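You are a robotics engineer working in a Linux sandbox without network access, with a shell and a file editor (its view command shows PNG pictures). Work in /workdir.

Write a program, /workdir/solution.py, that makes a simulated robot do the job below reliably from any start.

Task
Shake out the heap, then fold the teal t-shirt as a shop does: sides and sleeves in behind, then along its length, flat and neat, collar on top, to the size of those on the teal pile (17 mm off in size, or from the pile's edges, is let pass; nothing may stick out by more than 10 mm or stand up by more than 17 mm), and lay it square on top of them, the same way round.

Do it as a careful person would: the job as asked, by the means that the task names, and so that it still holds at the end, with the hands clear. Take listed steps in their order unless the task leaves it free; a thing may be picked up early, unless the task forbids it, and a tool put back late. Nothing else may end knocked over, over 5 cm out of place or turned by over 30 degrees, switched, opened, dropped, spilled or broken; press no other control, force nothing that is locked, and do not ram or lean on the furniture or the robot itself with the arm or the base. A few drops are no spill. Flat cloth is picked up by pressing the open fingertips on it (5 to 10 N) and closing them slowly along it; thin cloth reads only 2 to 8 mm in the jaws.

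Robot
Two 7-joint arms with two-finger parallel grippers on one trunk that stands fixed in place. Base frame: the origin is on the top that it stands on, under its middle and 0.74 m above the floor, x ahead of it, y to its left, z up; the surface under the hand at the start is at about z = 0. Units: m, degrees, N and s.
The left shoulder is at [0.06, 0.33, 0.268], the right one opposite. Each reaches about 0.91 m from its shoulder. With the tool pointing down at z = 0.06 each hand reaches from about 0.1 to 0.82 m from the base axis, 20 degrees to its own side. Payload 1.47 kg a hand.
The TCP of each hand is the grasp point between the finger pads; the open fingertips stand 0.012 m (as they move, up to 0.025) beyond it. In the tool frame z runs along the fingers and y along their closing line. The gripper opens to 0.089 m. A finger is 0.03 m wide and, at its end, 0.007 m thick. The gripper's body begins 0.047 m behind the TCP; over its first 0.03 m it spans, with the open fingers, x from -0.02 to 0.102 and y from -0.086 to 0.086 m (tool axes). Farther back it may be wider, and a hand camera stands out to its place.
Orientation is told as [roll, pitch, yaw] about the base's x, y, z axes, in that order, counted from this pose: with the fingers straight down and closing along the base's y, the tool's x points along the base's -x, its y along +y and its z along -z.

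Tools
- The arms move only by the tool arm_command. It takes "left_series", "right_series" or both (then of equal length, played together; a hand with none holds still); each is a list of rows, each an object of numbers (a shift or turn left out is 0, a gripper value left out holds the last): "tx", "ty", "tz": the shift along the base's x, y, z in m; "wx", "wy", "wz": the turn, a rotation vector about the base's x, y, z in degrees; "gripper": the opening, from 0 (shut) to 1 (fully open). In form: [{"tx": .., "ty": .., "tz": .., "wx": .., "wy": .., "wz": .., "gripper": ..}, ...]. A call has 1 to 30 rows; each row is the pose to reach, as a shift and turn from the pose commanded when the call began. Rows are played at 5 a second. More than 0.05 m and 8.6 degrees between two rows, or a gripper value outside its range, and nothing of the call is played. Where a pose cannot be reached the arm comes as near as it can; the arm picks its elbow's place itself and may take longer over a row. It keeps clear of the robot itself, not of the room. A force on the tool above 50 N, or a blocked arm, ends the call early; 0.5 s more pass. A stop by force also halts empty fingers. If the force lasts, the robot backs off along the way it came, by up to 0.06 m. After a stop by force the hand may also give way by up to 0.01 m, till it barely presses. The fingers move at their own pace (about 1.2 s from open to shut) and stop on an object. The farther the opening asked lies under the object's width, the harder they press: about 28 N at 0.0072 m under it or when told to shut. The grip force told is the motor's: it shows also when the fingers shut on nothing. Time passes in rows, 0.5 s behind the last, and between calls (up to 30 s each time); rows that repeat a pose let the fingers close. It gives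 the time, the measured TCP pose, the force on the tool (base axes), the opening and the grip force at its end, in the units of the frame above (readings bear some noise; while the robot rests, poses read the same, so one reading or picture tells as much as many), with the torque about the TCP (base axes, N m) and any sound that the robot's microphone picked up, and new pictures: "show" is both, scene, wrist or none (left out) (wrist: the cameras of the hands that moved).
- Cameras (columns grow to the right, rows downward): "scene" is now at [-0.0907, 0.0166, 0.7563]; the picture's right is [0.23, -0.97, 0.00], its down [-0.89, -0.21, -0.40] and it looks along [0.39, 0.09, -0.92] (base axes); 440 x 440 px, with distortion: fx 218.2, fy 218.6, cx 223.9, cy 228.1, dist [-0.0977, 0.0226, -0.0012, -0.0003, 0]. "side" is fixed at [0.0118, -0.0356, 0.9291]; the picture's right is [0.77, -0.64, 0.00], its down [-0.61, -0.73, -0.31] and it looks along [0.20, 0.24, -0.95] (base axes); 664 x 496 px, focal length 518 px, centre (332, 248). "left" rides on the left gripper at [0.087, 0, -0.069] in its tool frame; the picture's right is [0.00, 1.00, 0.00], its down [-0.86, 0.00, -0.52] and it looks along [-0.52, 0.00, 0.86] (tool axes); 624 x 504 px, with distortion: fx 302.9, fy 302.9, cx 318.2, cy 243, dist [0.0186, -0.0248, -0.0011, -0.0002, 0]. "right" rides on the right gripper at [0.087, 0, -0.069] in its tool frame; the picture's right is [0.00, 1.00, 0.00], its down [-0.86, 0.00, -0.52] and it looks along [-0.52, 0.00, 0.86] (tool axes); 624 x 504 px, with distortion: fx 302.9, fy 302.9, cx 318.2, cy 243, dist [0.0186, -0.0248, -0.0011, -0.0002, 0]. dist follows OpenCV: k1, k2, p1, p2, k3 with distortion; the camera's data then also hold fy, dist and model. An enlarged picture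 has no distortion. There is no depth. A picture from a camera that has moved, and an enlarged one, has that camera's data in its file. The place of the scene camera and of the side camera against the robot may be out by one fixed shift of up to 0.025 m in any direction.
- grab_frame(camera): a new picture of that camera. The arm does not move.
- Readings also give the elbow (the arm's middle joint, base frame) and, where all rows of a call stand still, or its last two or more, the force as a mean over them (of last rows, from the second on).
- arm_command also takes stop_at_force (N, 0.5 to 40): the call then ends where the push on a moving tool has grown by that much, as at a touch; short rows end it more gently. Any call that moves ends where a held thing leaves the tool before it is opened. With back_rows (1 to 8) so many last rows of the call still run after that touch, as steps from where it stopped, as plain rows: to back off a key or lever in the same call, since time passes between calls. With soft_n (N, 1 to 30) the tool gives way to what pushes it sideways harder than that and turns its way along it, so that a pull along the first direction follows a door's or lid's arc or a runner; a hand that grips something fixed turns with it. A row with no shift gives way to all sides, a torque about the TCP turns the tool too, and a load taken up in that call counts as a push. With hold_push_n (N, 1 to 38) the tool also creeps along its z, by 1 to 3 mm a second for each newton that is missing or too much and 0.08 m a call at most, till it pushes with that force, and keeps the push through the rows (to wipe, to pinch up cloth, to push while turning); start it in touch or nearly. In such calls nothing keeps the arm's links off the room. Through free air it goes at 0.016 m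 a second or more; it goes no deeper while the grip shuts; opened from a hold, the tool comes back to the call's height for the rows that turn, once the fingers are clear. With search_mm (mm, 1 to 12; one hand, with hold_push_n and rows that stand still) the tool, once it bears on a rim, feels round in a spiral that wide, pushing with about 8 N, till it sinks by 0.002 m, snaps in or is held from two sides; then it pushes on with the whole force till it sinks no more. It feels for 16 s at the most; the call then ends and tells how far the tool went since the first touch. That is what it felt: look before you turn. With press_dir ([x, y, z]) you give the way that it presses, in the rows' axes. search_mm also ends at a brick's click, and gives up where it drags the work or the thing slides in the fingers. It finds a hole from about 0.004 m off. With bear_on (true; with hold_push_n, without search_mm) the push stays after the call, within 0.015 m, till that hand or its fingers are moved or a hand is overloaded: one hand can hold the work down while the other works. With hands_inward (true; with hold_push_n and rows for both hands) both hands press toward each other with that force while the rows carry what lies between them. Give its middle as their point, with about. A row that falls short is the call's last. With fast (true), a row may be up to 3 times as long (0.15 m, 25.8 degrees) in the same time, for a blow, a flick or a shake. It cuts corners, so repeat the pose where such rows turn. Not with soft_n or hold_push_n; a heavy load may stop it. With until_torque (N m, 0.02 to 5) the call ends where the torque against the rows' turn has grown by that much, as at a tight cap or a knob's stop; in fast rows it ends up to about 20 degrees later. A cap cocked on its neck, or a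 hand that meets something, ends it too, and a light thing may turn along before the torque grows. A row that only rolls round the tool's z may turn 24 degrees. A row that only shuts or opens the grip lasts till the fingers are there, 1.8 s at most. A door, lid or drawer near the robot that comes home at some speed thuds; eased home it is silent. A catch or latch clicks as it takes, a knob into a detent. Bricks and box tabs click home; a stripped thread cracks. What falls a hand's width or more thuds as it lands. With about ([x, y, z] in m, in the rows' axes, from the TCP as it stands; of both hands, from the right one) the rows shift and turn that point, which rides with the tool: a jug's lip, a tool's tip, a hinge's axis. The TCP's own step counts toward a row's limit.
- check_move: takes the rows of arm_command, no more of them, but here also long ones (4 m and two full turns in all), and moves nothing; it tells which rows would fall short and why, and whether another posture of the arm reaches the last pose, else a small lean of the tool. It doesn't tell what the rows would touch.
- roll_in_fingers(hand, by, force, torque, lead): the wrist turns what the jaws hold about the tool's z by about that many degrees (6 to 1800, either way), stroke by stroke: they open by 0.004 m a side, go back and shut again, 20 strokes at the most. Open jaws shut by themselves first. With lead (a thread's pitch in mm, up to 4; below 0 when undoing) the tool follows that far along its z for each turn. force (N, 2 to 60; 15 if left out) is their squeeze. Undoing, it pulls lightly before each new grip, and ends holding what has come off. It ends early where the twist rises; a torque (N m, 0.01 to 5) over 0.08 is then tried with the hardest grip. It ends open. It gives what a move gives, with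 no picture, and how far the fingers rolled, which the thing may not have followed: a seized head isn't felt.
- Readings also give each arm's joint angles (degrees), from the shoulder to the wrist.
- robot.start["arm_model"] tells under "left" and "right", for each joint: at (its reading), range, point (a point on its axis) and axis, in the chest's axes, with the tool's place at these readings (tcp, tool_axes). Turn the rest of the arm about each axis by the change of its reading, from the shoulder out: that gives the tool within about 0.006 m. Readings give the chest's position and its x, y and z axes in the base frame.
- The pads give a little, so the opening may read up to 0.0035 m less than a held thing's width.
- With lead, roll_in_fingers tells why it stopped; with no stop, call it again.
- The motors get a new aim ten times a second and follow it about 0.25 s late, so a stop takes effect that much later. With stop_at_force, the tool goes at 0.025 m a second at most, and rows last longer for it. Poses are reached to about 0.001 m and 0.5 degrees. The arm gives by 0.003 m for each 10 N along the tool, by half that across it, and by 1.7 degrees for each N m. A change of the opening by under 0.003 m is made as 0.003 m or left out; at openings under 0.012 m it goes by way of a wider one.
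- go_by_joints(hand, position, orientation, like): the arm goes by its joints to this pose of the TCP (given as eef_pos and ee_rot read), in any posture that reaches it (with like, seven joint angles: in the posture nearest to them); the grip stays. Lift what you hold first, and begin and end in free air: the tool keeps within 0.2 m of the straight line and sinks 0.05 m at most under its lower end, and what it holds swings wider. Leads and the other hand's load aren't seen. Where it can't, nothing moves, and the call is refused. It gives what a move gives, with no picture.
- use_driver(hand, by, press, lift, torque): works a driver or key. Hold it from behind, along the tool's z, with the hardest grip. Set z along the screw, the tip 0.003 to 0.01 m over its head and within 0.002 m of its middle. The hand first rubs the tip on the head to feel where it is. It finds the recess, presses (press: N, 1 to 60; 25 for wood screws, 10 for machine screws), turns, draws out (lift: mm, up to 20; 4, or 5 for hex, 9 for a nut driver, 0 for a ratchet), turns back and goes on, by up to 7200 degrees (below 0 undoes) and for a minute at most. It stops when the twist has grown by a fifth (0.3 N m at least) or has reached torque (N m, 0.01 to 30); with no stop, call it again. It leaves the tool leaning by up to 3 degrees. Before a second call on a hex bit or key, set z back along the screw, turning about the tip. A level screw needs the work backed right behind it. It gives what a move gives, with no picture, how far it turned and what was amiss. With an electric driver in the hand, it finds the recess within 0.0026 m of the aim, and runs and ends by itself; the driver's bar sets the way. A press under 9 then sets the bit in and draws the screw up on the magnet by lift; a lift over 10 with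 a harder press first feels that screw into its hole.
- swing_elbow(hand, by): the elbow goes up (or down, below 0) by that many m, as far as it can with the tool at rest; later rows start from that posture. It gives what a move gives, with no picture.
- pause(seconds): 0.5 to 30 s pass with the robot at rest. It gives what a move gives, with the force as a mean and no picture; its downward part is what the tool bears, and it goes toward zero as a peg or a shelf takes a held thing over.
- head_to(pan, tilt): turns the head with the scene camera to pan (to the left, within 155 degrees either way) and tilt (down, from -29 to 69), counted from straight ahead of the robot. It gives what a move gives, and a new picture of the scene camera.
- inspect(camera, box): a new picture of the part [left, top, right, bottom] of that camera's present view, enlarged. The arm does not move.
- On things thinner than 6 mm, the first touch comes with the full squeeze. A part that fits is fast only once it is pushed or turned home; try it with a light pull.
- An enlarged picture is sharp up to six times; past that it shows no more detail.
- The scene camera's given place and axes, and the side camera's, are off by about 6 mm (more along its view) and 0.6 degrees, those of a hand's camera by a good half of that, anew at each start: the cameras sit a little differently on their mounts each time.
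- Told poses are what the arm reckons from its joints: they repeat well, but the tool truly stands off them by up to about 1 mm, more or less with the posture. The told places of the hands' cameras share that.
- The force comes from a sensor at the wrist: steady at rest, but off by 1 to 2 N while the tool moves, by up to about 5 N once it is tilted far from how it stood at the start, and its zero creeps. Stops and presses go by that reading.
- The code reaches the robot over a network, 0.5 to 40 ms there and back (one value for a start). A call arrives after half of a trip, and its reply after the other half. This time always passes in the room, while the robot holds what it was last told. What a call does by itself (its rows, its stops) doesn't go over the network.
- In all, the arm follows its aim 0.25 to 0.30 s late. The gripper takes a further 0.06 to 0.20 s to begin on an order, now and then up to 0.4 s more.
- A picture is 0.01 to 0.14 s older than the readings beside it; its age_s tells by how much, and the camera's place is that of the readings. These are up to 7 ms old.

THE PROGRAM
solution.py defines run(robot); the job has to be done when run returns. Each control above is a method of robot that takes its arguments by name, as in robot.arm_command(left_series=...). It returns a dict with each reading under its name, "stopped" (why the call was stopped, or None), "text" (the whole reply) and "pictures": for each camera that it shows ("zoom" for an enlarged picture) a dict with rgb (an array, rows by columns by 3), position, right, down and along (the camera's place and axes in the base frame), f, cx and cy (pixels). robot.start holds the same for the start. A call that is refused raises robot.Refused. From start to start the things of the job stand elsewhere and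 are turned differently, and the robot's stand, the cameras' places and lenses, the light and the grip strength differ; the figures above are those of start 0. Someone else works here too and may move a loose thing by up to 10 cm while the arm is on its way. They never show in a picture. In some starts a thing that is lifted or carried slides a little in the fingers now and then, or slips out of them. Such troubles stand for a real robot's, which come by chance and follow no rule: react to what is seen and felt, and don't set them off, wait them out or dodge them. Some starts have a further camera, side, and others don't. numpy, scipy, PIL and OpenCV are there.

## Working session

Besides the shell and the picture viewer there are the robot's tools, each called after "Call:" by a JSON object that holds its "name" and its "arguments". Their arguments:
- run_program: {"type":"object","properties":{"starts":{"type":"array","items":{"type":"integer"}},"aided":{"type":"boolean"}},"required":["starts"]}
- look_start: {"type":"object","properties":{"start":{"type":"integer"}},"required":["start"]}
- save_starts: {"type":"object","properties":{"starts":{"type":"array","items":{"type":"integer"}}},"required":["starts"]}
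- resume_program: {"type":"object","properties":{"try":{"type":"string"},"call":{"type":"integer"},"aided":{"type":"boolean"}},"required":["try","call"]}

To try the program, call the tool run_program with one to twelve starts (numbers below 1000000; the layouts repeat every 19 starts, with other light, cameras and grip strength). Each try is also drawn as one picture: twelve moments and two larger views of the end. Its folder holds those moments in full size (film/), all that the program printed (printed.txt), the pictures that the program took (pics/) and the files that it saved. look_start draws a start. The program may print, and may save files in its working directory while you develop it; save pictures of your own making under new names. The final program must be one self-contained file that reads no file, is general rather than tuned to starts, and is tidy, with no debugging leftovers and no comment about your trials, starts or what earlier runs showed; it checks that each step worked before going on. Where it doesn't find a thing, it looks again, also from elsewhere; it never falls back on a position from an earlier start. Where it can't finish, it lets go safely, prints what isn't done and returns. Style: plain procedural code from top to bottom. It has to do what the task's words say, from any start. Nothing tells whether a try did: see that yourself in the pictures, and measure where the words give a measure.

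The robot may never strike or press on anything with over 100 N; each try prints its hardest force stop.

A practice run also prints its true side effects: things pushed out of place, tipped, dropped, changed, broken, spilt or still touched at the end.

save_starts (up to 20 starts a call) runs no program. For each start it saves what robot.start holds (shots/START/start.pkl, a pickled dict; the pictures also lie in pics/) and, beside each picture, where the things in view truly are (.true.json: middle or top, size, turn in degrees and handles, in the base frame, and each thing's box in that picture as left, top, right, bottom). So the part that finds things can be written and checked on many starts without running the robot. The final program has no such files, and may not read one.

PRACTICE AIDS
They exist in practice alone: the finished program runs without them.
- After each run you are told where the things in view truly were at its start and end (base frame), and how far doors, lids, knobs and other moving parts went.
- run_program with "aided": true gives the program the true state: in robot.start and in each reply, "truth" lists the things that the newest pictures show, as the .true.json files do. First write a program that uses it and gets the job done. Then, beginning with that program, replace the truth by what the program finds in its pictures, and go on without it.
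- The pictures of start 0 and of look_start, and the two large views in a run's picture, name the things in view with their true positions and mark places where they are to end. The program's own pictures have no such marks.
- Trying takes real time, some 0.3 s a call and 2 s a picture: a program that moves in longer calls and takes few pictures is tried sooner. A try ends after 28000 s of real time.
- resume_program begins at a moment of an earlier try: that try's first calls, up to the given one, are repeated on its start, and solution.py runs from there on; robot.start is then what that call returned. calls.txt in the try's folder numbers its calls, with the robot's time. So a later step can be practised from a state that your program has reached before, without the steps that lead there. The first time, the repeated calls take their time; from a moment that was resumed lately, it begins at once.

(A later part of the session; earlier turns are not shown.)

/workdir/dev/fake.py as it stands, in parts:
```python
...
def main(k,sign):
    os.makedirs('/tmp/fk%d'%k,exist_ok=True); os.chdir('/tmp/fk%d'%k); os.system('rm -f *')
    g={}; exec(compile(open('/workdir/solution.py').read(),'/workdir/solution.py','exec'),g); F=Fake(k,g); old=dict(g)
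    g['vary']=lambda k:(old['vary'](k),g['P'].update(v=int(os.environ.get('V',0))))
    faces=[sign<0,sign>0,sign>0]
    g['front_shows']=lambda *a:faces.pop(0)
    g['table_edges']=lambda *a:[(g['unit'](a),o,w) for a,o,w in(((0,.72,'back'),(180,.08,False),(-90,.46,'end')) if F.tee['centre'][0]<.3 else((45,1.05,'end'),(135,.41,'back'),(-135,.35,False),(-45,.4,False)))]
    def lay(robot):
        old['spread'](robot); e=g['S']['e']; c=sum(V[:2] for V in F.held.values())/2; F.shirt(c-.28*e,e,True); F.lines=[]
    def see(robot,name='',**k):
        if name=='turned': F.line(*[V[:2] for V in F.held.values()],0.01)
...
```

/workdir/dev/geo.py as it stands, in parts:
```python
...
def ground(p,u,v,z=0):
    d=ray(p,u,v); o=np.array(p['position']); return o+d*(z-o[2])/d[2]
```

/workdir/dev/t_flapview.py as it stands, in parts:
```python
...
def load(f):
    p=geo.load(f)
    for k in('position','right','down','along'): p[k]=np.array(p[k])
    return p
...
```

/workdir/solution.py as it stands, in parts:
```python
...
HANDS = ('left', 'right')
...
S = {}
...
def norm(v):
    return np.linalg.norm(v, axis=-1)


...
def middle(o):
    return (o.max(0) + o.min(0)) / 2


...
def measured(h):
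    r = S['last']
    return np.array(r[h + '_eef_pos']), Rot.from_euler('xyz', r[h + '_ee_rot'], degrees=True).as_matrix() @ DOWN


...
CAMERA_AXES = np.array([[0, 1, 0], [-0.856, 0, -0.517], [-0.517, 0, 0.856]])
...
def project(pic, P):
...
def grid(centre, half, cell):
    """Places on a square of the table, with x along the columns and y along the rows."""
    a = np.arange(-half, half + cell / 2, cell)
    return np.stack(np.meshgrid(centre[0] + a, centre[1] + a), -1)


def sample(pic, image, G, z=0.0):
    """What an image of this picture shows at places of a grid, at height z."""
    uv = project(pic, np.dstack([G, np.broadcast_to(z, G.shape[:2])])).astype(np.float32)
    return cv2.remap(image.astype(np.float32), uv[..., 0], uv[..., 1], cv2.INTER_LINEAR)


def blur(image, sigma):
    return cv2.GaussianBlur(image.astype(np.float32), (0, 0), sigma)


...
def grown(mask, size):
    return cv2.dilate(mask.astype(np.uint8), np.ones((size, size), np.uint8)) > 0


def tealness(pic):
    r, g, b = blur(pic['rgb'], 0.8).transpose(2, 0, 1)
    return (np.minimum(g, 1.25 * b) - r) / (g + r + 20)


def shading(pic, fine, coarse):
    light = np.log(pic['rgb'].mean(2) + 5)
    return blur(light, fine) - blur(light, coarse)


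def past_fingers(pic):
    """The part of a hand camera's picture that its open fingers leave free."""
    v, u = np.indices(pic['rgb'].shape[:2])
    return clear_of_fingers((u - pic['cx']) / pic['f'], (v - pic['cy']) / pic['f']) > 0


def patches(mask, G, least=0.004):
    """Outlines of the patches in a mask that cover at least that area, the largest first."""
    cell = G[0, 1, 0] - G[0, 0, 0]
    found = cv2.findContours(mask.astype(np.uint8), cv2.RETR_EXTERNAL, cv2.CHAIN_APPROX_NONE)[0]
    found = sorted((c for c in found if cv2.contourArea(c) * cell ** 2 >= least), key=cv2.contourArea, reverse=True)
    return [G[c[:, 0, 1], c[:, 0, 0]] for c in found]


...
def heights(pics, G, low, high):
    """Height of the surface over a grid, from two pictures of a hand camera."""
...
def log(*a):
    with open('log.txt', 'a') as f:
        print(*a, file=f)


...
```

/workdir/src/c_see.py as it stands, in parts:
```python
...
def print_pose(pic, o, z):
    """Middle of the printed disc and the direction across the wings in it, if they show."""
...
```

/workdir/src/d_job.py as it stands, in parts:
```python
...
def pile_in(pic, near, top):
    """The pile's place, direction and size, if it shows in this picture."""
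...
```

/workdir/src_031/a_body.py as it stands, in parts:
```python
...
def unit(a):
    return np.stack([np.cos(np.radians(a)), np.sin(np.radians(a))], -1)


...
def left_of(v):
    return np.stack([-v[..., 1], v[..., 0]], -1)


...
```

View /tmp/a.png

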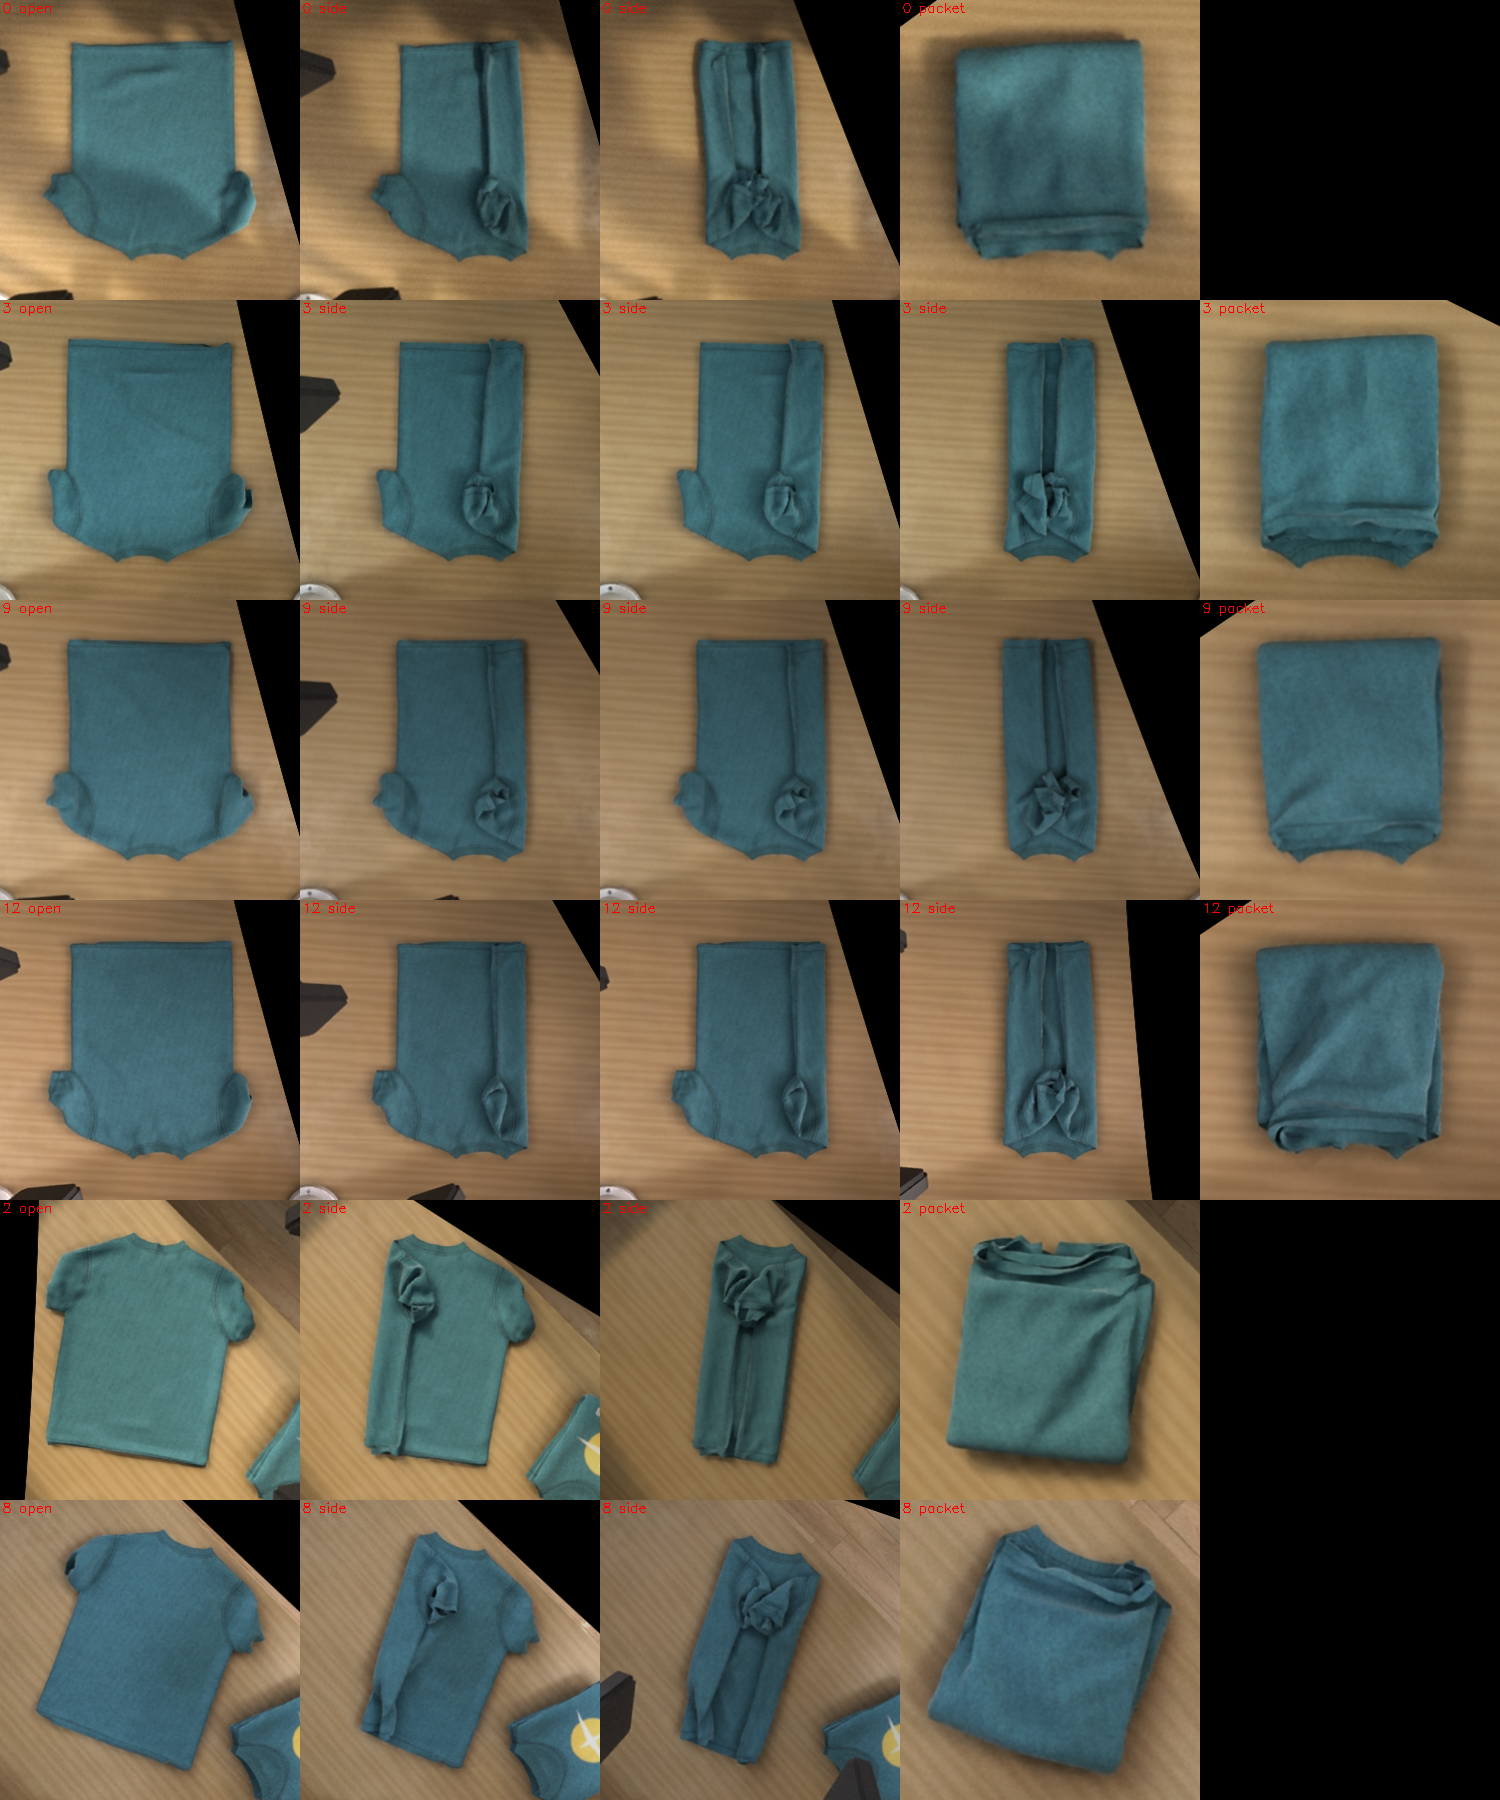

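```bash
cd /workdir && for d in runs/032_start{0,2,8,9,12}; do echo "--- $d"; grep -E "^(packet|relief piled|   laid width|laid:|nudged|carry|down)" $d/log.txt | cut -c1-200; grep "truth {" $d/log.txt | tail -1 | cut -c1-250; done; ls runs/032_start9/pics | head -50; cat dev/geo.py | head -40
```

```text
--- runs/032_start0
packet 0.214 0.19 fill 0.937 -178.4
carry 0.017 {'left': ([0.403, 0.065, 0.001, 91.613, 0.563, -19.992], [0.329, 0.441, 0.067, 75.183, 19.054, -25.728]), 'right': ([0.407, -0.063, 0.001, 91.613, -0.563, 19.992], [0.295, 0.312, 0.067, 75
down t 250.7 | l [0.34, 0.433, 0.091] F1.0 gap 0.0056 q[-27, -16, -11, 161, 43, 44, 2] | r [0.309, 0.308, 0.094] F-0.5 gap 0.0063 q[95, 39, -30, 103, -45, 8, 44]
relief piled median 0.033 p95 0.042 p99.5 0.044
   laid width 0.188 union [0.12  0.125 0.107 0.096]
laid: off [-0.014  0.005] 8.0 overhang 0.015 bumps 9 264.4
nudged t 274.6 | l [0.421, 0.348, 0.069] F0.8 gap 0.0749 q[4, -3, -7, 150, 0, 32, 72]
relief piled median 0.030 p95 0.040 p99.5 0.047
   laid width 0.182 union [0.122 0.121 0.102 0.098]
laid: off [-0.005 -0.001] 1.0 overhang 0.009 bumps 8 279.7
relief piled median 0.027 p95 0.033 p99.5 0.036
   laid width 0.184 union [0.121 0.122 0.104 0.099]
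laid: off [-0.002 -0.001] 1.0 overhang 0.011 bumps 1 304.2
relief piled median 0.030 p95 0.036 p99.5 0.039
   laid width 0.184 union [0.122 0.123 0.104 0.099]
laid: off [-0.008  0.003] 8.0 overhang 0.011 bumps 6 315.6
nudged t 326.0 | l [0.421, 0.347, 0.069] F0.4 gap 0.0749 q[5, -3, -8, 150, 0, 32, 72]
relief piled median 0.029 p95 0.037 p99.5 0.040
   laid width 0.183 union [0.122 0.121 0.103 0.101]
laid: off [-0.    -0.003] -2.0 overhang 0.01 bumps 9 331.2
    truth {'centre': [0.096, 0.533, 0.054], 'corners': [[-0.013, 0.465, 0.059], [0.195, 0.416, 0.043], [0.216, 0.607, 0.036], [0.02, 0.631, 0.066]], 'top_z': 0.078, 'lies_open': 0.3, 'neck': [0.222, 0.499, 0.043]}
--- runs/032_start2
packet 0.221 0.186 fill 0.912 -7.7
carry 0.025 {'left': ([0.454, 0.295, 0.001, 82.301, -4.689, -34.685], [0.357, -0.097, 0.073, 60.298, -43.4, -15.537]), 'right': ([0.436, 0.168, 0.001, 82.301, 0.67, 4.955], [0.291, -0.213, 0.073, 60.2
down t 198.3 | l [0.348, -0.089, 0.097] F-0.4 gap 0.0054 q[53, 36, -18, 95, 47, 85, 76] | r [0.283, -0.202, 0.094] F0.1 gap 0.0068 q[30, -13, -18, 155, 22, 58, -63]
relief piled median 0.035 p95 0.048 p99.5 0.050
   laid width 0.182 union [0.105 0.124 0.102 0.092]
laid: off [-0.009  0.005] 2.0 overhang 0.009 bumps 9 207.4
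nudged t 222.0 | r [0.223, -0.097, 0.078] F0.7 gap 0.0748 q[39, -20, 17, 165, 10, 35, -13]
relief piled median 0.033 p95 0.043 p99.5 0.043
   laid width 0.181 union [0.114 0.119 0.1   0.095]
laid: off [-0.005  0.003] 1.0 overhang 0.007 bumps 8 231.5
relief piled median 0.031 p95 0.039 p99.5 0.042
   laid width 0.182 union [0.114 0.121 0.097 0.095]
laid: off [-0.007  0.003] 2.5 overhang 0.006 bumps 6 257.2
nudged t 271.3 | r [0.223, -0.097, 0.075] F0.8 gap 0.0748 q[40, -20, 16, 165, 10, 34, -12]
relief piled median 0.031 p95 0.039 p99.5 0.042
   laid width 0.181 union [0.117 0.119 0.096 0.095]
laid: off [-0.005  0.002] 2.5 overhang 0.005 bumps 6 280.5
relief piled median 0.031 p95 0.038 p99.5 0.041
   laid width 0.182 union [0.117 0.12  0.095 0.096]
laid: off [-0.006  0.002] 2.5 overhang 0.005 bumps 5 300.8
    truth {'centre': [0.233, -0.105, 0.054], 'corners': [[0.275, -0.228, 0.051], [0.355, -0.076, 0.056], [0.175, 0.023, 0.049], [0.095, -0.134, 0.044]], 'top_z': 0.074, 'lies_open': 0.28, 'neck': [0.128, -0.052, 0.043]}
--- runs/032_start8
packet 0.216 0.197 fill 0.894 -21.2
carry 0.024 {'left': ([0.473, 0.3, 0.001, 68.765, -12.677, -32.624], [0.371, -0.108, 0.066, 29.917, -30.336, -17.456]), 'right': ([0.426, 0.181, 0.001, 68.765, 1.811, 4.661], [0.255, -0.175, 0.066, 29
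down t 201.0 | l [0.358, -0.094, 0.09] F0.3 gap 0.0072 q[58, 29, -18, 105, 45, 69, 44] | r [0.239, -0.162, 0.09] F0.7 gap 0.006 q[33, -25, 9, 164, 8, 48, 5]
relief piled median 0.031 p95 0.045 p99.5 0.056
   laid width 0.201 union [0.106 0.137 0.116 0.095]
laid: off [-0.02   0.013] -3.5 overhang 0.023 bumps 9 221.9
nudged t 236.4 | r [0.256, -0.043, 0.07] F0.2 gap 0.0744 q[33, -6, 23, 153, 4, 32, 22]
relief piled median 0.031 p95 0.046 p99.5 0.051
   laid width 0.195 union [0.109 0.133 0.115 0.094]
laid: off [-0.012  0.011] -4.0 overhang 0.021 bumps 9 247.2
nudged t 261.2 | r [0.256, -0.044, 0.066] F0.9 gap 0.0749 q[32, -5, 23, 153, 3, 31, 22]
    truth {'centre': [0.258, -0.071, 0.054], 'corners': [[0.384, -0.109, 0.06], [0.275, 0.075, 0.046], [0.126, -0.019, 0.035], [0.224, -0.192, 0.049]], 'top_z': 0.082, 'lies_open': 0.31, 'neck': [0.204, 0.041, 0.043]}
--- runs/032_start9
packet 0.22 0.183 fill 0.92 -178.4
carry 0.025 {'left': ([0.402, 0.064, 0.001, 91.616, 0.423, -14.994], [0.379, 0.437, 0.066, 70.34, 18.496, -22.537]), 'right': ([0.405, -0.064, 0.001, 91.616, -0.846, 29.988], [0.334, 0.311, 0.066, 70.
down t 255.7 | l [0.388, 0.425, 0.09] F0.4 gap 0.0056 q[-48, -11, 20, 156, 53, 41, -1] | r [0.349, 0.307, 0.091] F1.0 gap 0.0056 q[69, 39, 0, 94, -59, 26, 48]
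relief piled median 0.035 p95 0.046 p99.5 0.048
   laid width 0.184 union [0.121 0.119 0.098 0.092]
laid: off [-0.003  0.001] 0.5 overhang 0.007 bumps 9 266.3
relief piled median 0.030 p95 0.039 p99.5 0.042
   laid width 0.183 union [0.125 0.121 0.097 0.093]
laid: off [-0.005 -0.   ] -0.5 overhang 0.012 bumps 7 290.8
relief piled median 0.030 p95 0.039 p99.5 0.041
   laid width 0.182 union [0.125 0.122 0.097 0.093]
laid: off [-0.006 -0.001] -0.5 overhang 0.012 bumps 6 311.5
relief piled median 0.028 p95 0.036 p99.5 0.039
   laid width 0.183 union [0.125 0.121 0.097 0.094]
laid: off [-0.005 -0.001] -0.5 overhang 0.012 bumps 4 330.6
relief piled median 0.030 p95 0.038 p99.5 0.039
   laid width 0.183 union [0.125 0.121 0.097 0.094]
laid: off [-0.005 -0.001] -0.5 overhang 0.012 bumps 5 344.9
    truth {'centre': [0.121, 0.556, 0.055], 'corners': [[0.003, 0.608, 0.058], [0.061, 0.442, 0.063], [0.262, 0.513, 0.049], [0.202, 0.678, 0.038]], 'top_z': 0.076, 'lies_open': 0.29, 'neck': [0.24, 0.598, 0.043]}
--- runs/032_start12
packet 0.21 0.185 fill 0.915 -179.5
carry 0.025 {'left': ([0.399, 0.054, 0.001, 90.481, 0.126, -14.999], [0.322, 0.508, 0.062, 65.821, -6.144, -13.684]), 'right': ([0.4, -0.074, 0.001, 90.481, -0.252, 29.999], [0.267, 0.386, 0.062, 65.8
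down t 236.6 | l [0.335, 0.493, 0.087] F1.1 gap 0.0055 q[-30, -4, -5, 146, 9, 51, 24] | r [0.284, 0.38, 0.087] F1.1 gap 0.0067 q[80, 46, -9, 85, 5, 18, 5]
relief piled median 0.034 p95 0.044 p99.5 0.045
   laid width 0.189 union [0.114 0.124 0.101 0.097]
laid: off [-0.013  0.001] -2.5 overhang 0.011 bumps 9 250.3
nudged t 259.6 | l [0.395, 0.402, 0.071] F0.8 gap 0.0745 q[0, -6, -13, 154, -2, 32, 55]
relief piled median 0.033 p95 0.042 p99.5 0.044
   laid width 0.186 union [0.12  0.121 0.102 0.097]
laid: off [-0.008  0.001] -3.5 overhang 0.009 bumps 9 263.7
nudged t 273.0 | l [0.395, 0.402, 0.069] F0.9 gap 0.0745 q[6, -6, -19, 154, -4, 32, 56]
relief piled median 0.030 p95 0.040 p99.5 0.047
   laid width 0.185 union [0.121 0.119 0.102 0.096]
laid: off [-0.004  0.001] -3.5 overhang 0.01 bumps 9 277.2
nudged t 286.5 | l [0.395, 0.402, 0.067] F1.7 gap 0.0748 q[10, -6, -23, 154, -5, 31, 57]
relief piled median 0.032 p95 0.042 p99.5 0.049
   laid width 0.185 union [0.122 0.118 0.102 0.095]
laid: off [-0.002  0.001] -2.5 overhang 0.01 bumps 9 292.2
relief piled median 0.029 p95 0.034 p99.5 0.037
   laid width 0.187 union [0.123 0.121 0.102 0.097]
laid: off [-0.009  0.   ] -2.0 overhang 0.01 bumps 5 319.3
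nudged t 328.6 | l [0.395, 0.402, 0.068] F1.2 gap 0.0751 q[39, -9, -53, 154, -14, 32, 64]
relief piled median 0.030 p95 0.036 p99.5 0.040
   laid width 0.186 union [0.123 0.118 0.102 0.096]
laid: off [-0.007  0.002] 6.5 overhang 0.01 bumps 7 332.7
    truth {'centre': [0.116, 0.522, 0.054], 'corners': [[0.019, 0.602, 0.051], [0.022, 0.43, 0.062], [0.243, 0.438, 0.046], [0.22, 0.625, 0.04]], 'top_z': 0.078, 'lies_open': 0.3, 'neck': [0.245, 0.528, 0.043]}
000_left.json
000_left.png
000_right.json
000_right.png
000_scene.json
000_scene.png
000_side.json
000_side.png
001_scene.json
001_scene.png
002_scene.json
002_scene.png
009_left.json
009_left.png
012_left.json
012_left.png
015_left.json
015_left.png
023_left.json
023_left.png
036_right.json
036_right.png
050_scene.json
050_scene.png
051_zoom.json
051_zoom.png
057_left.json
057_left.png
059_left.json
059_left.png
072_left.json
072_left.png
082_left.json
082_left.png
085_left.json
085_left.png
096_left.json
096_left.png
113_left.json
113_left.png
115_left.json
115_left.png
117_left.json
117_left.png
124_left.json
124_left.png
132_left.json
132_left.png
139_left.json
139_left.png
import numpy as np, cv2
def project(p, P):
    P=np.asarray(P,float); d=P-np.asarray(p['position'])
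    z=d@np.asarray(p['along']); zz=np.maximum(z,1e-3); x=d@np.asarray(p['right'])/zz; y=d@np.asarray(p['down'])/zz
    r2=x*x+y*y
    if p.get('dist') is not None:
        k1,k2,p1,p2,k3=p['dist']; s=1+k1*r2+k2*r2*r2+k3*r2**3
        x,y=x*s+2*p1*x*y+p2*(r2+2*x*x), y*s+p1*(r2+2*y*y)+2*p2*x*y
    u=p['f']*x+p['cx']; v=p.get('fy',p['f'])*y+p['cy']
    bad=(z<0.01)|(r2>3.2)
    return np.where(bad,-1e4,u),np.where(bad,-1e4,v)
def top(p,x0,x1,y0,y1,res,z=0.0,grid=True):
    xs=np.arange(x1,x0,-res); ys=np.arange(y1,y0,-res)
    X,Y=np.meshgrid(xs,ys,indexing='ij')
    u,v=project(p,np.stack([X,Y,0*X+z],-1))
    im=cv2.remap(p['rgb'],u.astype('f4'),v.astype('f4'),cv2.INTER_LINEAR)[...,::-1].copy()
    if grid:
        o=im.copy()
        for x in np.arange(np.ceil(x0*10),x1*10)/10:
            r=int(round((x1-x)/res)); cv2.line(o,(0,r),(im.shape[1],r),(255,255,255),1); cv2.putText(im,'%.1f'%x,(0,r-2),0,.4,(0,0,255),1);cv2.putText(o,'%.1f'%x,(0,r-2),0,.4,(0,0,255),1)
        for y in np.arange(np.ceil(y0*10),y1*10)/10:
            c=int(round((y1-y)/res)); cv2.line(o,(c,0),(c,im.shape[0]),(255,255,255),1); cv2.putText(im,'%.1f'%y,(c+2,10),0,.4,(0,0,255),1);cv2.putText(o,'%.1f'%y,(c+2,10),0,.4,(0,0,255),1)
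        im=cv2.addWeighted(im,.75,o,.25,0)
    return im
import json
def load(f):
    f=f[:-4] if f.endswith('.png') else f
    p=json.load(open(f+'.json')); p['rgb']=cv2.imread(f+'.png')[...,::-1].copy(); return p
def ray(p,u,v):
    K=np.array([[p['f'],0,p['cx']],[0,p.get('fy',p['f']),p['cy']],[0,0,1]])
    x=cv2.undistortPointsIter(np.array([[[u,v]]],float),K,np.array(p.get('dist',[0]*5),float),None,None,(3,50,1e-9))[0,0]
    return x[0]*np.array(p['right'])+x[1]*np.array(p['down'])+np.array(p['along'])
def ground(p,u,v,z=0):
    d=ray(p,u,v); o=np.array(p['position']); return o+d*(z-o[2])/d[2]
```

```bash
cd /workdir && cat > dev/e6.py <<'EOF'
import sys,glob,numpy as np,cv2,re
sys.path.insert(0,'dev'); import geo
g={}; exec(open('solution.py').read(),g); globals().update(g)
for d in sorted(glob.glob('runs/03[12]_start*')):
    fs=sorted(f for f in glob.glob(d+'/pics/*.png') if 'left' in f or 'right' in f)
    P_=[geo.load(f) for f in fs]
    for p in P_:
        for k in('position','right','down','along'): p[k]=np.array(p[k])
    n=0
    for a,b,f in zip(P_,P_[1:],fs):
        if abs(norm(a['position']-b['position'])-.07)<.004 and a['along']@b['along']>.999:
            c=geo.ground(a,318,150)[:2]
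            G=grid(c,.25,.001)
            t=[sample(p,tealness(p),G,.02)>.06 for p in(a,b)]
            f_=patches(t[0]&t[1],G)
            if not f_: continue
            c=middle(f_[0]); G=grid(c,.18,.001)
            t=[sample(p,tealness(p),G,.0)>.03 for p in(a,b)]
            ok=np.all([sample(p,past_fingers(p),G,0)>.99 for p in(a,b)],0)&~grown(t[0]|t[1],15)
            gr=[shading(p,.8,3) for p in(a,b)]
            L=np.arange(-.02,.02,.001); sc=[]
            for z in L:
                A,B=(sample(p,x,G,z) for p,x in zip((a,b),gr))
                s=blur(A*B,5)/np.sqrt(blur(A*A,5)*blur(B*B,5)+1e-12)
                sc.append(s[ok].mean())
            H=heights([a,b],G,0,.11)
            top=np.median(H[norm(G-c)<.07])
            print(d[5:],f[-12:],'table %.3f (%.2f/%.2f) top %.4f diff %.4f'%(L[np.argmax(sc)],max(sc),min(sc),top,top-L[np.argmax(sc)]))
            n+=1
            if n>3: break
EOF
python3 dev/e6.py
```

```text
031_start19 009_left.png table -0.001 (0.74/0.19) top 0.0330 diff 0.0340
031_start19 096_left.png table -0.005 (0.67/-0.01) top 0.0240 diff 0.0290
031_start19 106_left.png table -0.002 (0.70/0.03) top 0.0210 diff 0.0230
031_start19 134_left.png table -0.004 (0.68/-0.07) top 0.0615 diff 0.0655
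031_start20 014_left.png table 0.003 (0.85/0.69) top 0.0375 diff 0.0345
031_start20 125_left.png table 0.005 (0.83/-0.08) top 0.0375 diff 0.0325
031_start20 135_left.png table -0.006 (0.73/0.20) top 0.0330 diff 0.0390
031_start20 164_left.png table 0.003 (0.77/0.22) top 0.0720 diff 0.0690
031_start21 012_left.png table 0.001 (0.78/0.58) top 0.0390 diff 0.0380
031_start24 014_left.png table 0.001 (0.55/0.18) top 0.0360 diff 0.0350
031_start24 121_left.png table 0.001 (0.62/0.20) top 0.0315 diff 0.0305
031_start24 131_left.png table 0.019 (0.56/0.42) top 0.0285 diff 0.0095
031_start24 169_left.png table 0.002 (0.62/0.10) top 0.0705 diff 0.0685
031_start35 009_left.png table 0.002 (0.85/0.27) top 0.0345 diff 0.0325
031_start35 126_left.png table 0.000 (0.87/0.27) top 0.0330 diff 0.0330
031_start35 139_left.png table 0.002 (0.89/0.15) top 0.0270 diff 0.0250
031_start35 177_left.png table 0.000 (0.85/0.22) top 0.0750 diff 0.0750
032_start0 010_left.png table 0.004 (0.59/0.25) top 0.0375 diff 0.0335
032_start0 108_left.png table 0.009 (0.63/-0.02) top 0.0330 diff 0.0240
032_start0 127_left.png table 0.005 (0.64/0.16) top 0.0390 diff 0.0340
032_start0 150_left.png table 0.004 (0.58/0.13) top 0.0750 diff 0.0710
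032_start12 009_left.png table 0.001 (0.87/0.45) top 0.0330 diff 0.0320
032_start12 103_left.png table 0.002 (0.90/0.27) top 0.0330 diff 0.0310
032_start12 124_left.png table 0.000 (0.90/0.29) top 0.0345 diff 0.0345
032_start12 143_left.png table 0.000 (0.86/0.20) top 0.0720 diff 0.0720
032_start2 010_left.png table 0.011 (0.77/0.54) top 0.0465 diff 0.0355
032_start2 096_left.png table 0.011 (0.79/-0.15) top 0.0420 diff 0.0310
032_start2 107_left.png table 0.012 (0.79/0.69) top 0.0450 diff 0.0330
032_start2 121_left.png table 0.010 (0.71/0.62) top 0.0840 diff 0.0740
032_start3 009_left.png table 0.008 (0.80/0.46) top 0.0420 diff 0.0340
032_start3 132_left.png table 0.010 (0.80/-0.07) top 0.0420 diff 0.0320
032_start3 143_left.png table 0.010 (0.81/0.68) top 0.0345 diff 0.0245
032_start3 175_left.png table 0.010 (0.83/0.03) top 0.0450 diff 0.0350
032_start8 012_left.png table 0.018 (0.71/0.52) top 0.0405 diff 0.0225
032_start8 102_left.png table 0.001 (0.65/0.04) top 0.0345 diff 0.0335
032_start8 113_left.png table -0.002 (0.67/0.59) top 0.0375 diff 0.0395
032_start8 135_left.png table -0.007 (0.55/0.44) top 0.0720 diff 0.0790
032_start9 012_left.png table 0.014 (0.86/0.67) top 0.0420 diff 0.0280
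032_start9 059_left.png table 0.019 (0.70/0.28) top 0.0405 diff 0.0215
032_start9 113_left.png table 0.005 (0.88/0.18) top 0.0375 diff 0.0325
032_start9 141_left.png table 0.013 (0.88/0.65) top 0.0435 diff 0.0305
```

```bash
cd /workdir && cat > dev/e7.py <<'EOF'
import sys,glob,numpy as np,cv2,re,pickle
sys.path.insert(0,'dev'); import geo
g={}; exec(open('solution.py').read(),g); globals().update(g)
ims=[]
for k in (0,2,3,8,9,12):
    st=pickle.load(open(f'shots/{k}/start.pkl','rb')); S['last']=st
    h='left'; p,R=measured(h); pic=st['pictures'][h]
    print(k,np.round((pic['position']-p)@R,4),np.round(np.array(pic['along'])@R,3),pic['f'],pic['cx'],pic['cy'],pic['rgb'].shape,st['left_finger_gap'])
    im=np.ascontiguousarray(pic['rgb'][...,::-1]); 
    for x in(-.015,.015):
        for y in(-1,1):
            for yy,z in((.0445,.012),(.0515,.012),(.0445,-.01)):
                u,v=project(pic,p+R@[x,y*yy,z]); cv2.circle(im,(int(round(u)),int(round(v))),2,(0,0,255),-1)
    ims.append(cv2.resize(im,(624,504))[200:])
cv2.imwrite('/tmp/a.png',np.vstack([np.hstack(ims[:3]),np.hstack(ims[3:])]))
EOF
python3 dev/e7.py
```

```text
0 [ 0.0864  0.0002 -0.0702] [-0.518 -0.002  0.855] 302.9 318.2 243.0 (504, 624, 3) 0.0888
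2 [ 0.0865 -0.0002 -0.0697] [-0.518  0.     0.855] 302.9 318.2 243.0 (504, 624, 3) 0.0887
3 [ 0.0869  0.0002 -0.0703] [-0.516  0.     0.857] 302.9 318.2 243.0 (504, 624, 3) 0.0888
8 [ 0.087  -0.0003 -0.0697] [-0.516 -0.001  0.857] 302.9 318.2 243.0 (504, 624, 3) 0.0888
9 [ 0.0865 -0.0002 -0.07  ] [-0.518 -0.     0.855] 302.9 318.2 243.0 (504, 624, 3) 0.0888
12 [ 0.0863 -0.0002 -0.0698] [-0.518  0.001  0.855] 302.9 318.2 243.0 (504, 624, 3) 0.0887
```

View /tmp/a.png

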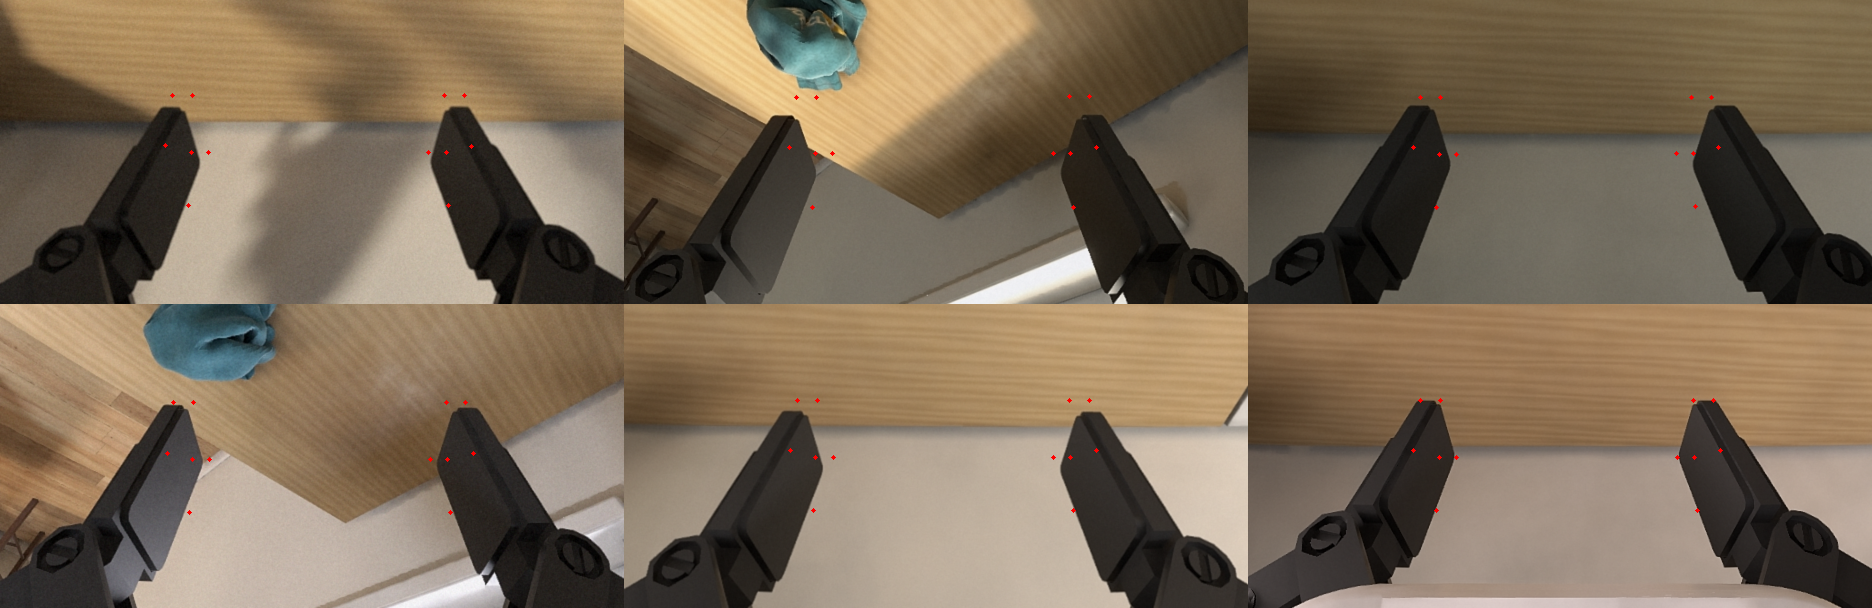

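```bash
cd /workdir && cat > dev/e8.py <<'EOF'
import sys,glob,numpy as np,cv2,re,pickle,time
sys.path.insert(0,'dev'); import geo
g={}; exec(open('solution.py').read(),g); globals().update(g)
def mount_error(pic,p,R,gap):
    k=np.linspace(0,1,12)[:,None]
    edges=np.vstack([[-0.011,0,0.012]+k*[0.022,0,0],[0.015,0,0.006]+k*[0,0,-0.028]])
    rim=np.vstack([edges+[0,side*gap/2,0] for side in(1,-1)])
    light=blur(np.log(pic['rgb'].mean(2)+10),1.0)
    slope=np.clip(np.roll(light,-2,1)-np.roll(light,2,1),-0.5,0.5)
    best=np.zeros(3)
    for span,step in((0.014,0.001),(0.001,0.0002)):
        a=np.arange(-span,span+step/2,step)
        shifts=best+np.stack(np.meshgrid(a,a,a),-1).reshape(-1,3)
        uv=project(pic,p+(rim-shifts[:,None])@R.T).astype(np.float32)
        score=(cv2.remap(slope,uv[...,0],uv[...,1],cv2.INTER_LINEAR)*-np.sign(rim[:,1])).mean(1)
        best=shifts[score.argmax()]
    return best,score.max()
if __name__=='__main__':
  A=[];ims=[]
  for k in range(19):
    st=pickle.load(open(f'shots/{k}/start.pkl','rb')); S['last']=st; row=[]
    for h in HANDS:
        p,R=measured(h); pic=st['pictures'][h]; t=time.time()
        b,s=mount_error(pic,p,R,st[h+'_finger_gap']); A.append(b); row+=[np.round(b*1000,1),round(float(s),2),round(float(b@CAMERA_AXES[2])*1000,1)]
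    print(k,*row,round(time.time()-t,2))
  print(np.mean(A,0),np.std(A,0))
EOF
python3 dev/e8.py
```

```text
0 [0.4 1.  5.4] 0.4 4.4 [-4.8  3.   7.8] 0.34 9.2 0.1
1 [0.6 2.2 2.4] 0.31 1.7 [-1.  -1.   4.2] 0.28 4.1 0.09
2 [-2.4  1.8 11.4] 0.37 11.0 [-2.8 -0.8  7.4] 0.35 7.8 0.1
3 [-4.6 -1.8  9.4] 0.42 10.4 [ 0.6 -2.  -2.8] 0.42 -2.7 0.09
4 [-0.4  2.8 -2.6] 0.38 -2.0 [-0.6  2.8 -3.2] 0.29 -2.4 0.09
5 [-1.6  3.2  3.2] 0.4 3.6 [-1.  -0.6  4. ] 0.39 3.9 0.09
6 [-2.   1.4  6. ] 0.37 6.2 [ 5.   2.2 -0.6] 0.36 -3.1 0.09
7 [1.8 1.6 2.6] 0.39 1.3 [ 1.  -0.4  5.8] 0.37 4.4 0.09
8 [-3.  -0.   5.4] 0.4 6.2 [1.  1.2 2.2] 0.4 1.4 0.09
9 [-2.   0.6  7.4] 0.38 7.4 [ 4.2 -1.  -4.6] 0.36 -6.1 0.09
10 [-0.8 -1.6 -0.8] 0.37 -0.3 [-0.2 -2.2 -7.2] 0.39 -6.1 0.09
11 [-0.8 -1.8  8.8] 0.37 7.9 [0.6 1.8 0.2] 0.39 -0.1 0.09
12 [-0.4 -0.   0.8] 0.43 0.9 [ 3.  -0.4  2.4] 0.39 0.5 0.09
13 [-1.2  0.2 -0.4] 0.4 0.3 [1.4 1.6 4. ] 0.39 2.7 0.09
14 [-2.6  3.   2.4] 0.39 3.4 [ 0.2 -2.8  7. ] 0.38 5.9 0.09
15 [ 3.4  2.8 -2.4] 0.42 -3.8 [ 0.4 -0.   4. ] 0.36 3.2 0.09
16 [3.  1.8 3.2] 0.39 1.2 [-2.8  1.   5.2] 0.39 5.9 0.08
17 [-3.8 -0.4 -0. ] 0.38 2.0 [1.  1.6 4.6] 0.36 3.4 0.09
18 [-0.8  2.   0.4] 0.33 0.8 [-2.6  2.2  8.8] 0.33 8.9 0.09
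[-0.00038421  0.00065789  0.00294211] [0.00226803 0.001672   0.00416878]
```

```bash
cd /workdir && cat > dev/e9.py <<'EOF'
import sys,glob,numpy as np,cv2,re,pickle,time,json
sys.path.insert(0,'dev'); import geo, e8
from e8 import *
from e8 import g
g['S']['edges']=[]
for d in sorted(glob.glob('runs/03[12]_start*')):
    fs=sorted(f for f in glob.glob(d+'/pics/*_left.png'))
    P_=[geo.load(f) for f in fs]
    for p in P_:
        for k in('position','right','down','along'): p[k]=np.array(p[k])
    def tool(p):
        R=np.array([p['right'],p['down'],p['along']]).T@CAMERA_AXES
        return p['position']-R@[0.0866,0,-0.0699],R
    B=[mount_error(p,*tool(p),0.0888) for p in P_[:6]]
    print(d,np.round([b for b,s in B],4).ptp(0) if 0 else np.round(1000*np.ptp([b for b,s in B],axis=0),1),np.round([s for b,s in B],2))
    b=B[0][0]
    m=re.search(r'truth pile \[([-\d.]+), ([-\d.]+).*\] ([-\d.]+)',open(d+'/log.txt').read())
    if not m: continue
    T=np.array([float(m[1]),float(m[2])])
    for a,c in zip(P_,P_[1:]):
        if abs(norm(a['position']-c['position'])-.07)<.004 and a['along']@c['along']>.999: break
    for fix in(0,1):
        pics=[dict(p,position=p['position']+fix*tool(p)[1]@b) for p in(a,c)]
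        G=grid(T,.1,.001); top=np.median(heights(pics,G,0,.09)[norm(G-T)<.07])
        r=[pile_in(p,T,top) for p in pics]; r=[x for x in r if x]
        up=unit(float(m[3])+90)
        disc=np.mean([print_pose(p,T+np.array([a*.11*up+b_*.09*left_of(up) for a,b_ in((1,1),(1,-1),(-1,-1),(-1,1))]),top)[0] for p in pics],0)
        if r: print('    fix',fix,'top %.3f'%top,'err',np.round(1000*(np.mean([x['centre'] for x in r],0)-T)@np.c_[up,left_of(up)],1),'disc',np.round(1000*(disc-T)@np.c_[up,left_of(up)],1),'size',np.round([np.mean([x[k] for x in r]) for k in('length','width')],3))
EOF
python3 dev/e9.py
```

```text
runs/031_start19 [2.8 0.6 1.2] [0.43 0.38 0.35 0.35 0.37 0.39]
    fix 0 top 0.033 err [-1.   1.7] disc [-27.5   1.2] size [0.227 0.195]
    fix 1 top 0.036 err [-1.6  3.2] disc [-27.6   2.9] size [0.226 0.194]
runs/031_start20 [2.4 0.6 0.8] [0.33 0.3  0.4  0.39 0.36 0.37]
    fix 0 top 0.038 err [-0.7  0.7] disc [-26.4   0.2] size [0.228 0.187]
    fix 1 top 0.034 err [-0.3  2.6] disc [-26.7   2.3] size [0.229 0.187]
runs/031_start21 [10.6  4.8  7.6] [0.42 0.31 0.4  0.23 0.37]
    fix 0 top 0.039 err [ 2.6 -0.4] disc [-23.6  -0.6] size [0.228 0.188]
    fix 1 top 0.034 err [-0.6  2.9] disc [-27.    2.7] size [0.229 0.188]
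runs/031_start24 [3.  0.2 1.2] [0.38 0.43 0.38 0.38 0.38 0.4 ]
    fix 0 top 0.036 err [0.6 1. ] disc [-28.2   0.5] size [0.237 0.196]
    fix 1 top 0.033 err [1.1 3.6] disc [-27.3   3.1] size [0.236 0.196]
runs/031_start35 [2.6 0.8 0.8] [0.36 0.37 0.36 0.35 0.35 0.39]
    fix 0 top 0.034 err [4.4 5.5] disc [-22.7   4.9] size [0.23  0.198]
    fix 1 top 0.033 err [1.6 2.6] disc [-25.6   2.1] size [0.231 0.198]
runs/032_start0 [2.6 0.2 1. ] [0.4  0.32 0.34 0.32 0.34 0.33]
    fix 0 top 0.038 err [ 1.5 -1.4] disc [-25.1  -1.4] size [0.228 0.194]
    fix 1 top 0.033 err [1.  0.7] disc [-25.6   0.7] size [0.227 0.193]
runs/032_start12 [2.6 0.  1. ] [0.43 0.35 0.34 0.36 0.42 0.41]
    fix 0 top 0.033 err [-1.4  1.9] disc [-27.8   1.5] size [0.227 0.193]
    fix 1 top 0.033 err [-1.5  1. ] disc [-27.2   1. ] size [0.226 0.193]
runs/032_start2 [17.4 10.  15.6] [0.37 0.33 0.48 0.3  0.4  0.35]
    fix 0 top 0.047 err [-1.9  0.8] disc [-27.6   0.2] size [0.227 0.185]
    fix 1 top 0.034 err [-2.9  3.6] disc [-28.7   2.9] size [0.228 0.185]
runs/032_start3 [2.4 0.8 0.4] [0.42 0.32 0.32 0.32 0.34 0.38]
    fix 0 top 0.042 err [0.5 6.6] disc [-27.4   5.6] size [0.232 0.193]
    fix 1 top 0.032 err [0.3 4.7] disc [-27.9   4.2] size [0.233 0.193]
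runs/032_start8 [14.8  8.2 15.8] [0.4  0.27 0.37 0.28 0.32 0.34]
    fix 0 top 0.041 err [-2.3  5. ] disc [-28.6   5.3] size [0.227 0.186]
    fix 1 top 0.034 err [-1.6  4.7] disc [-27.9   4.8] size [0.227 0.186]
runs/032_start9 [2.6 0.2 1. ] [0.38 0.43 0.42 0.43 0.38 0.37]
    fix 0 top 0.042 err [0.9 2. ] disc [-26.1   1.9] size [0.228 0.189]
    fix 1 top 0.034 err [1.  1.7] disc [-26.2   1.7] size [0.228 0.189]
```

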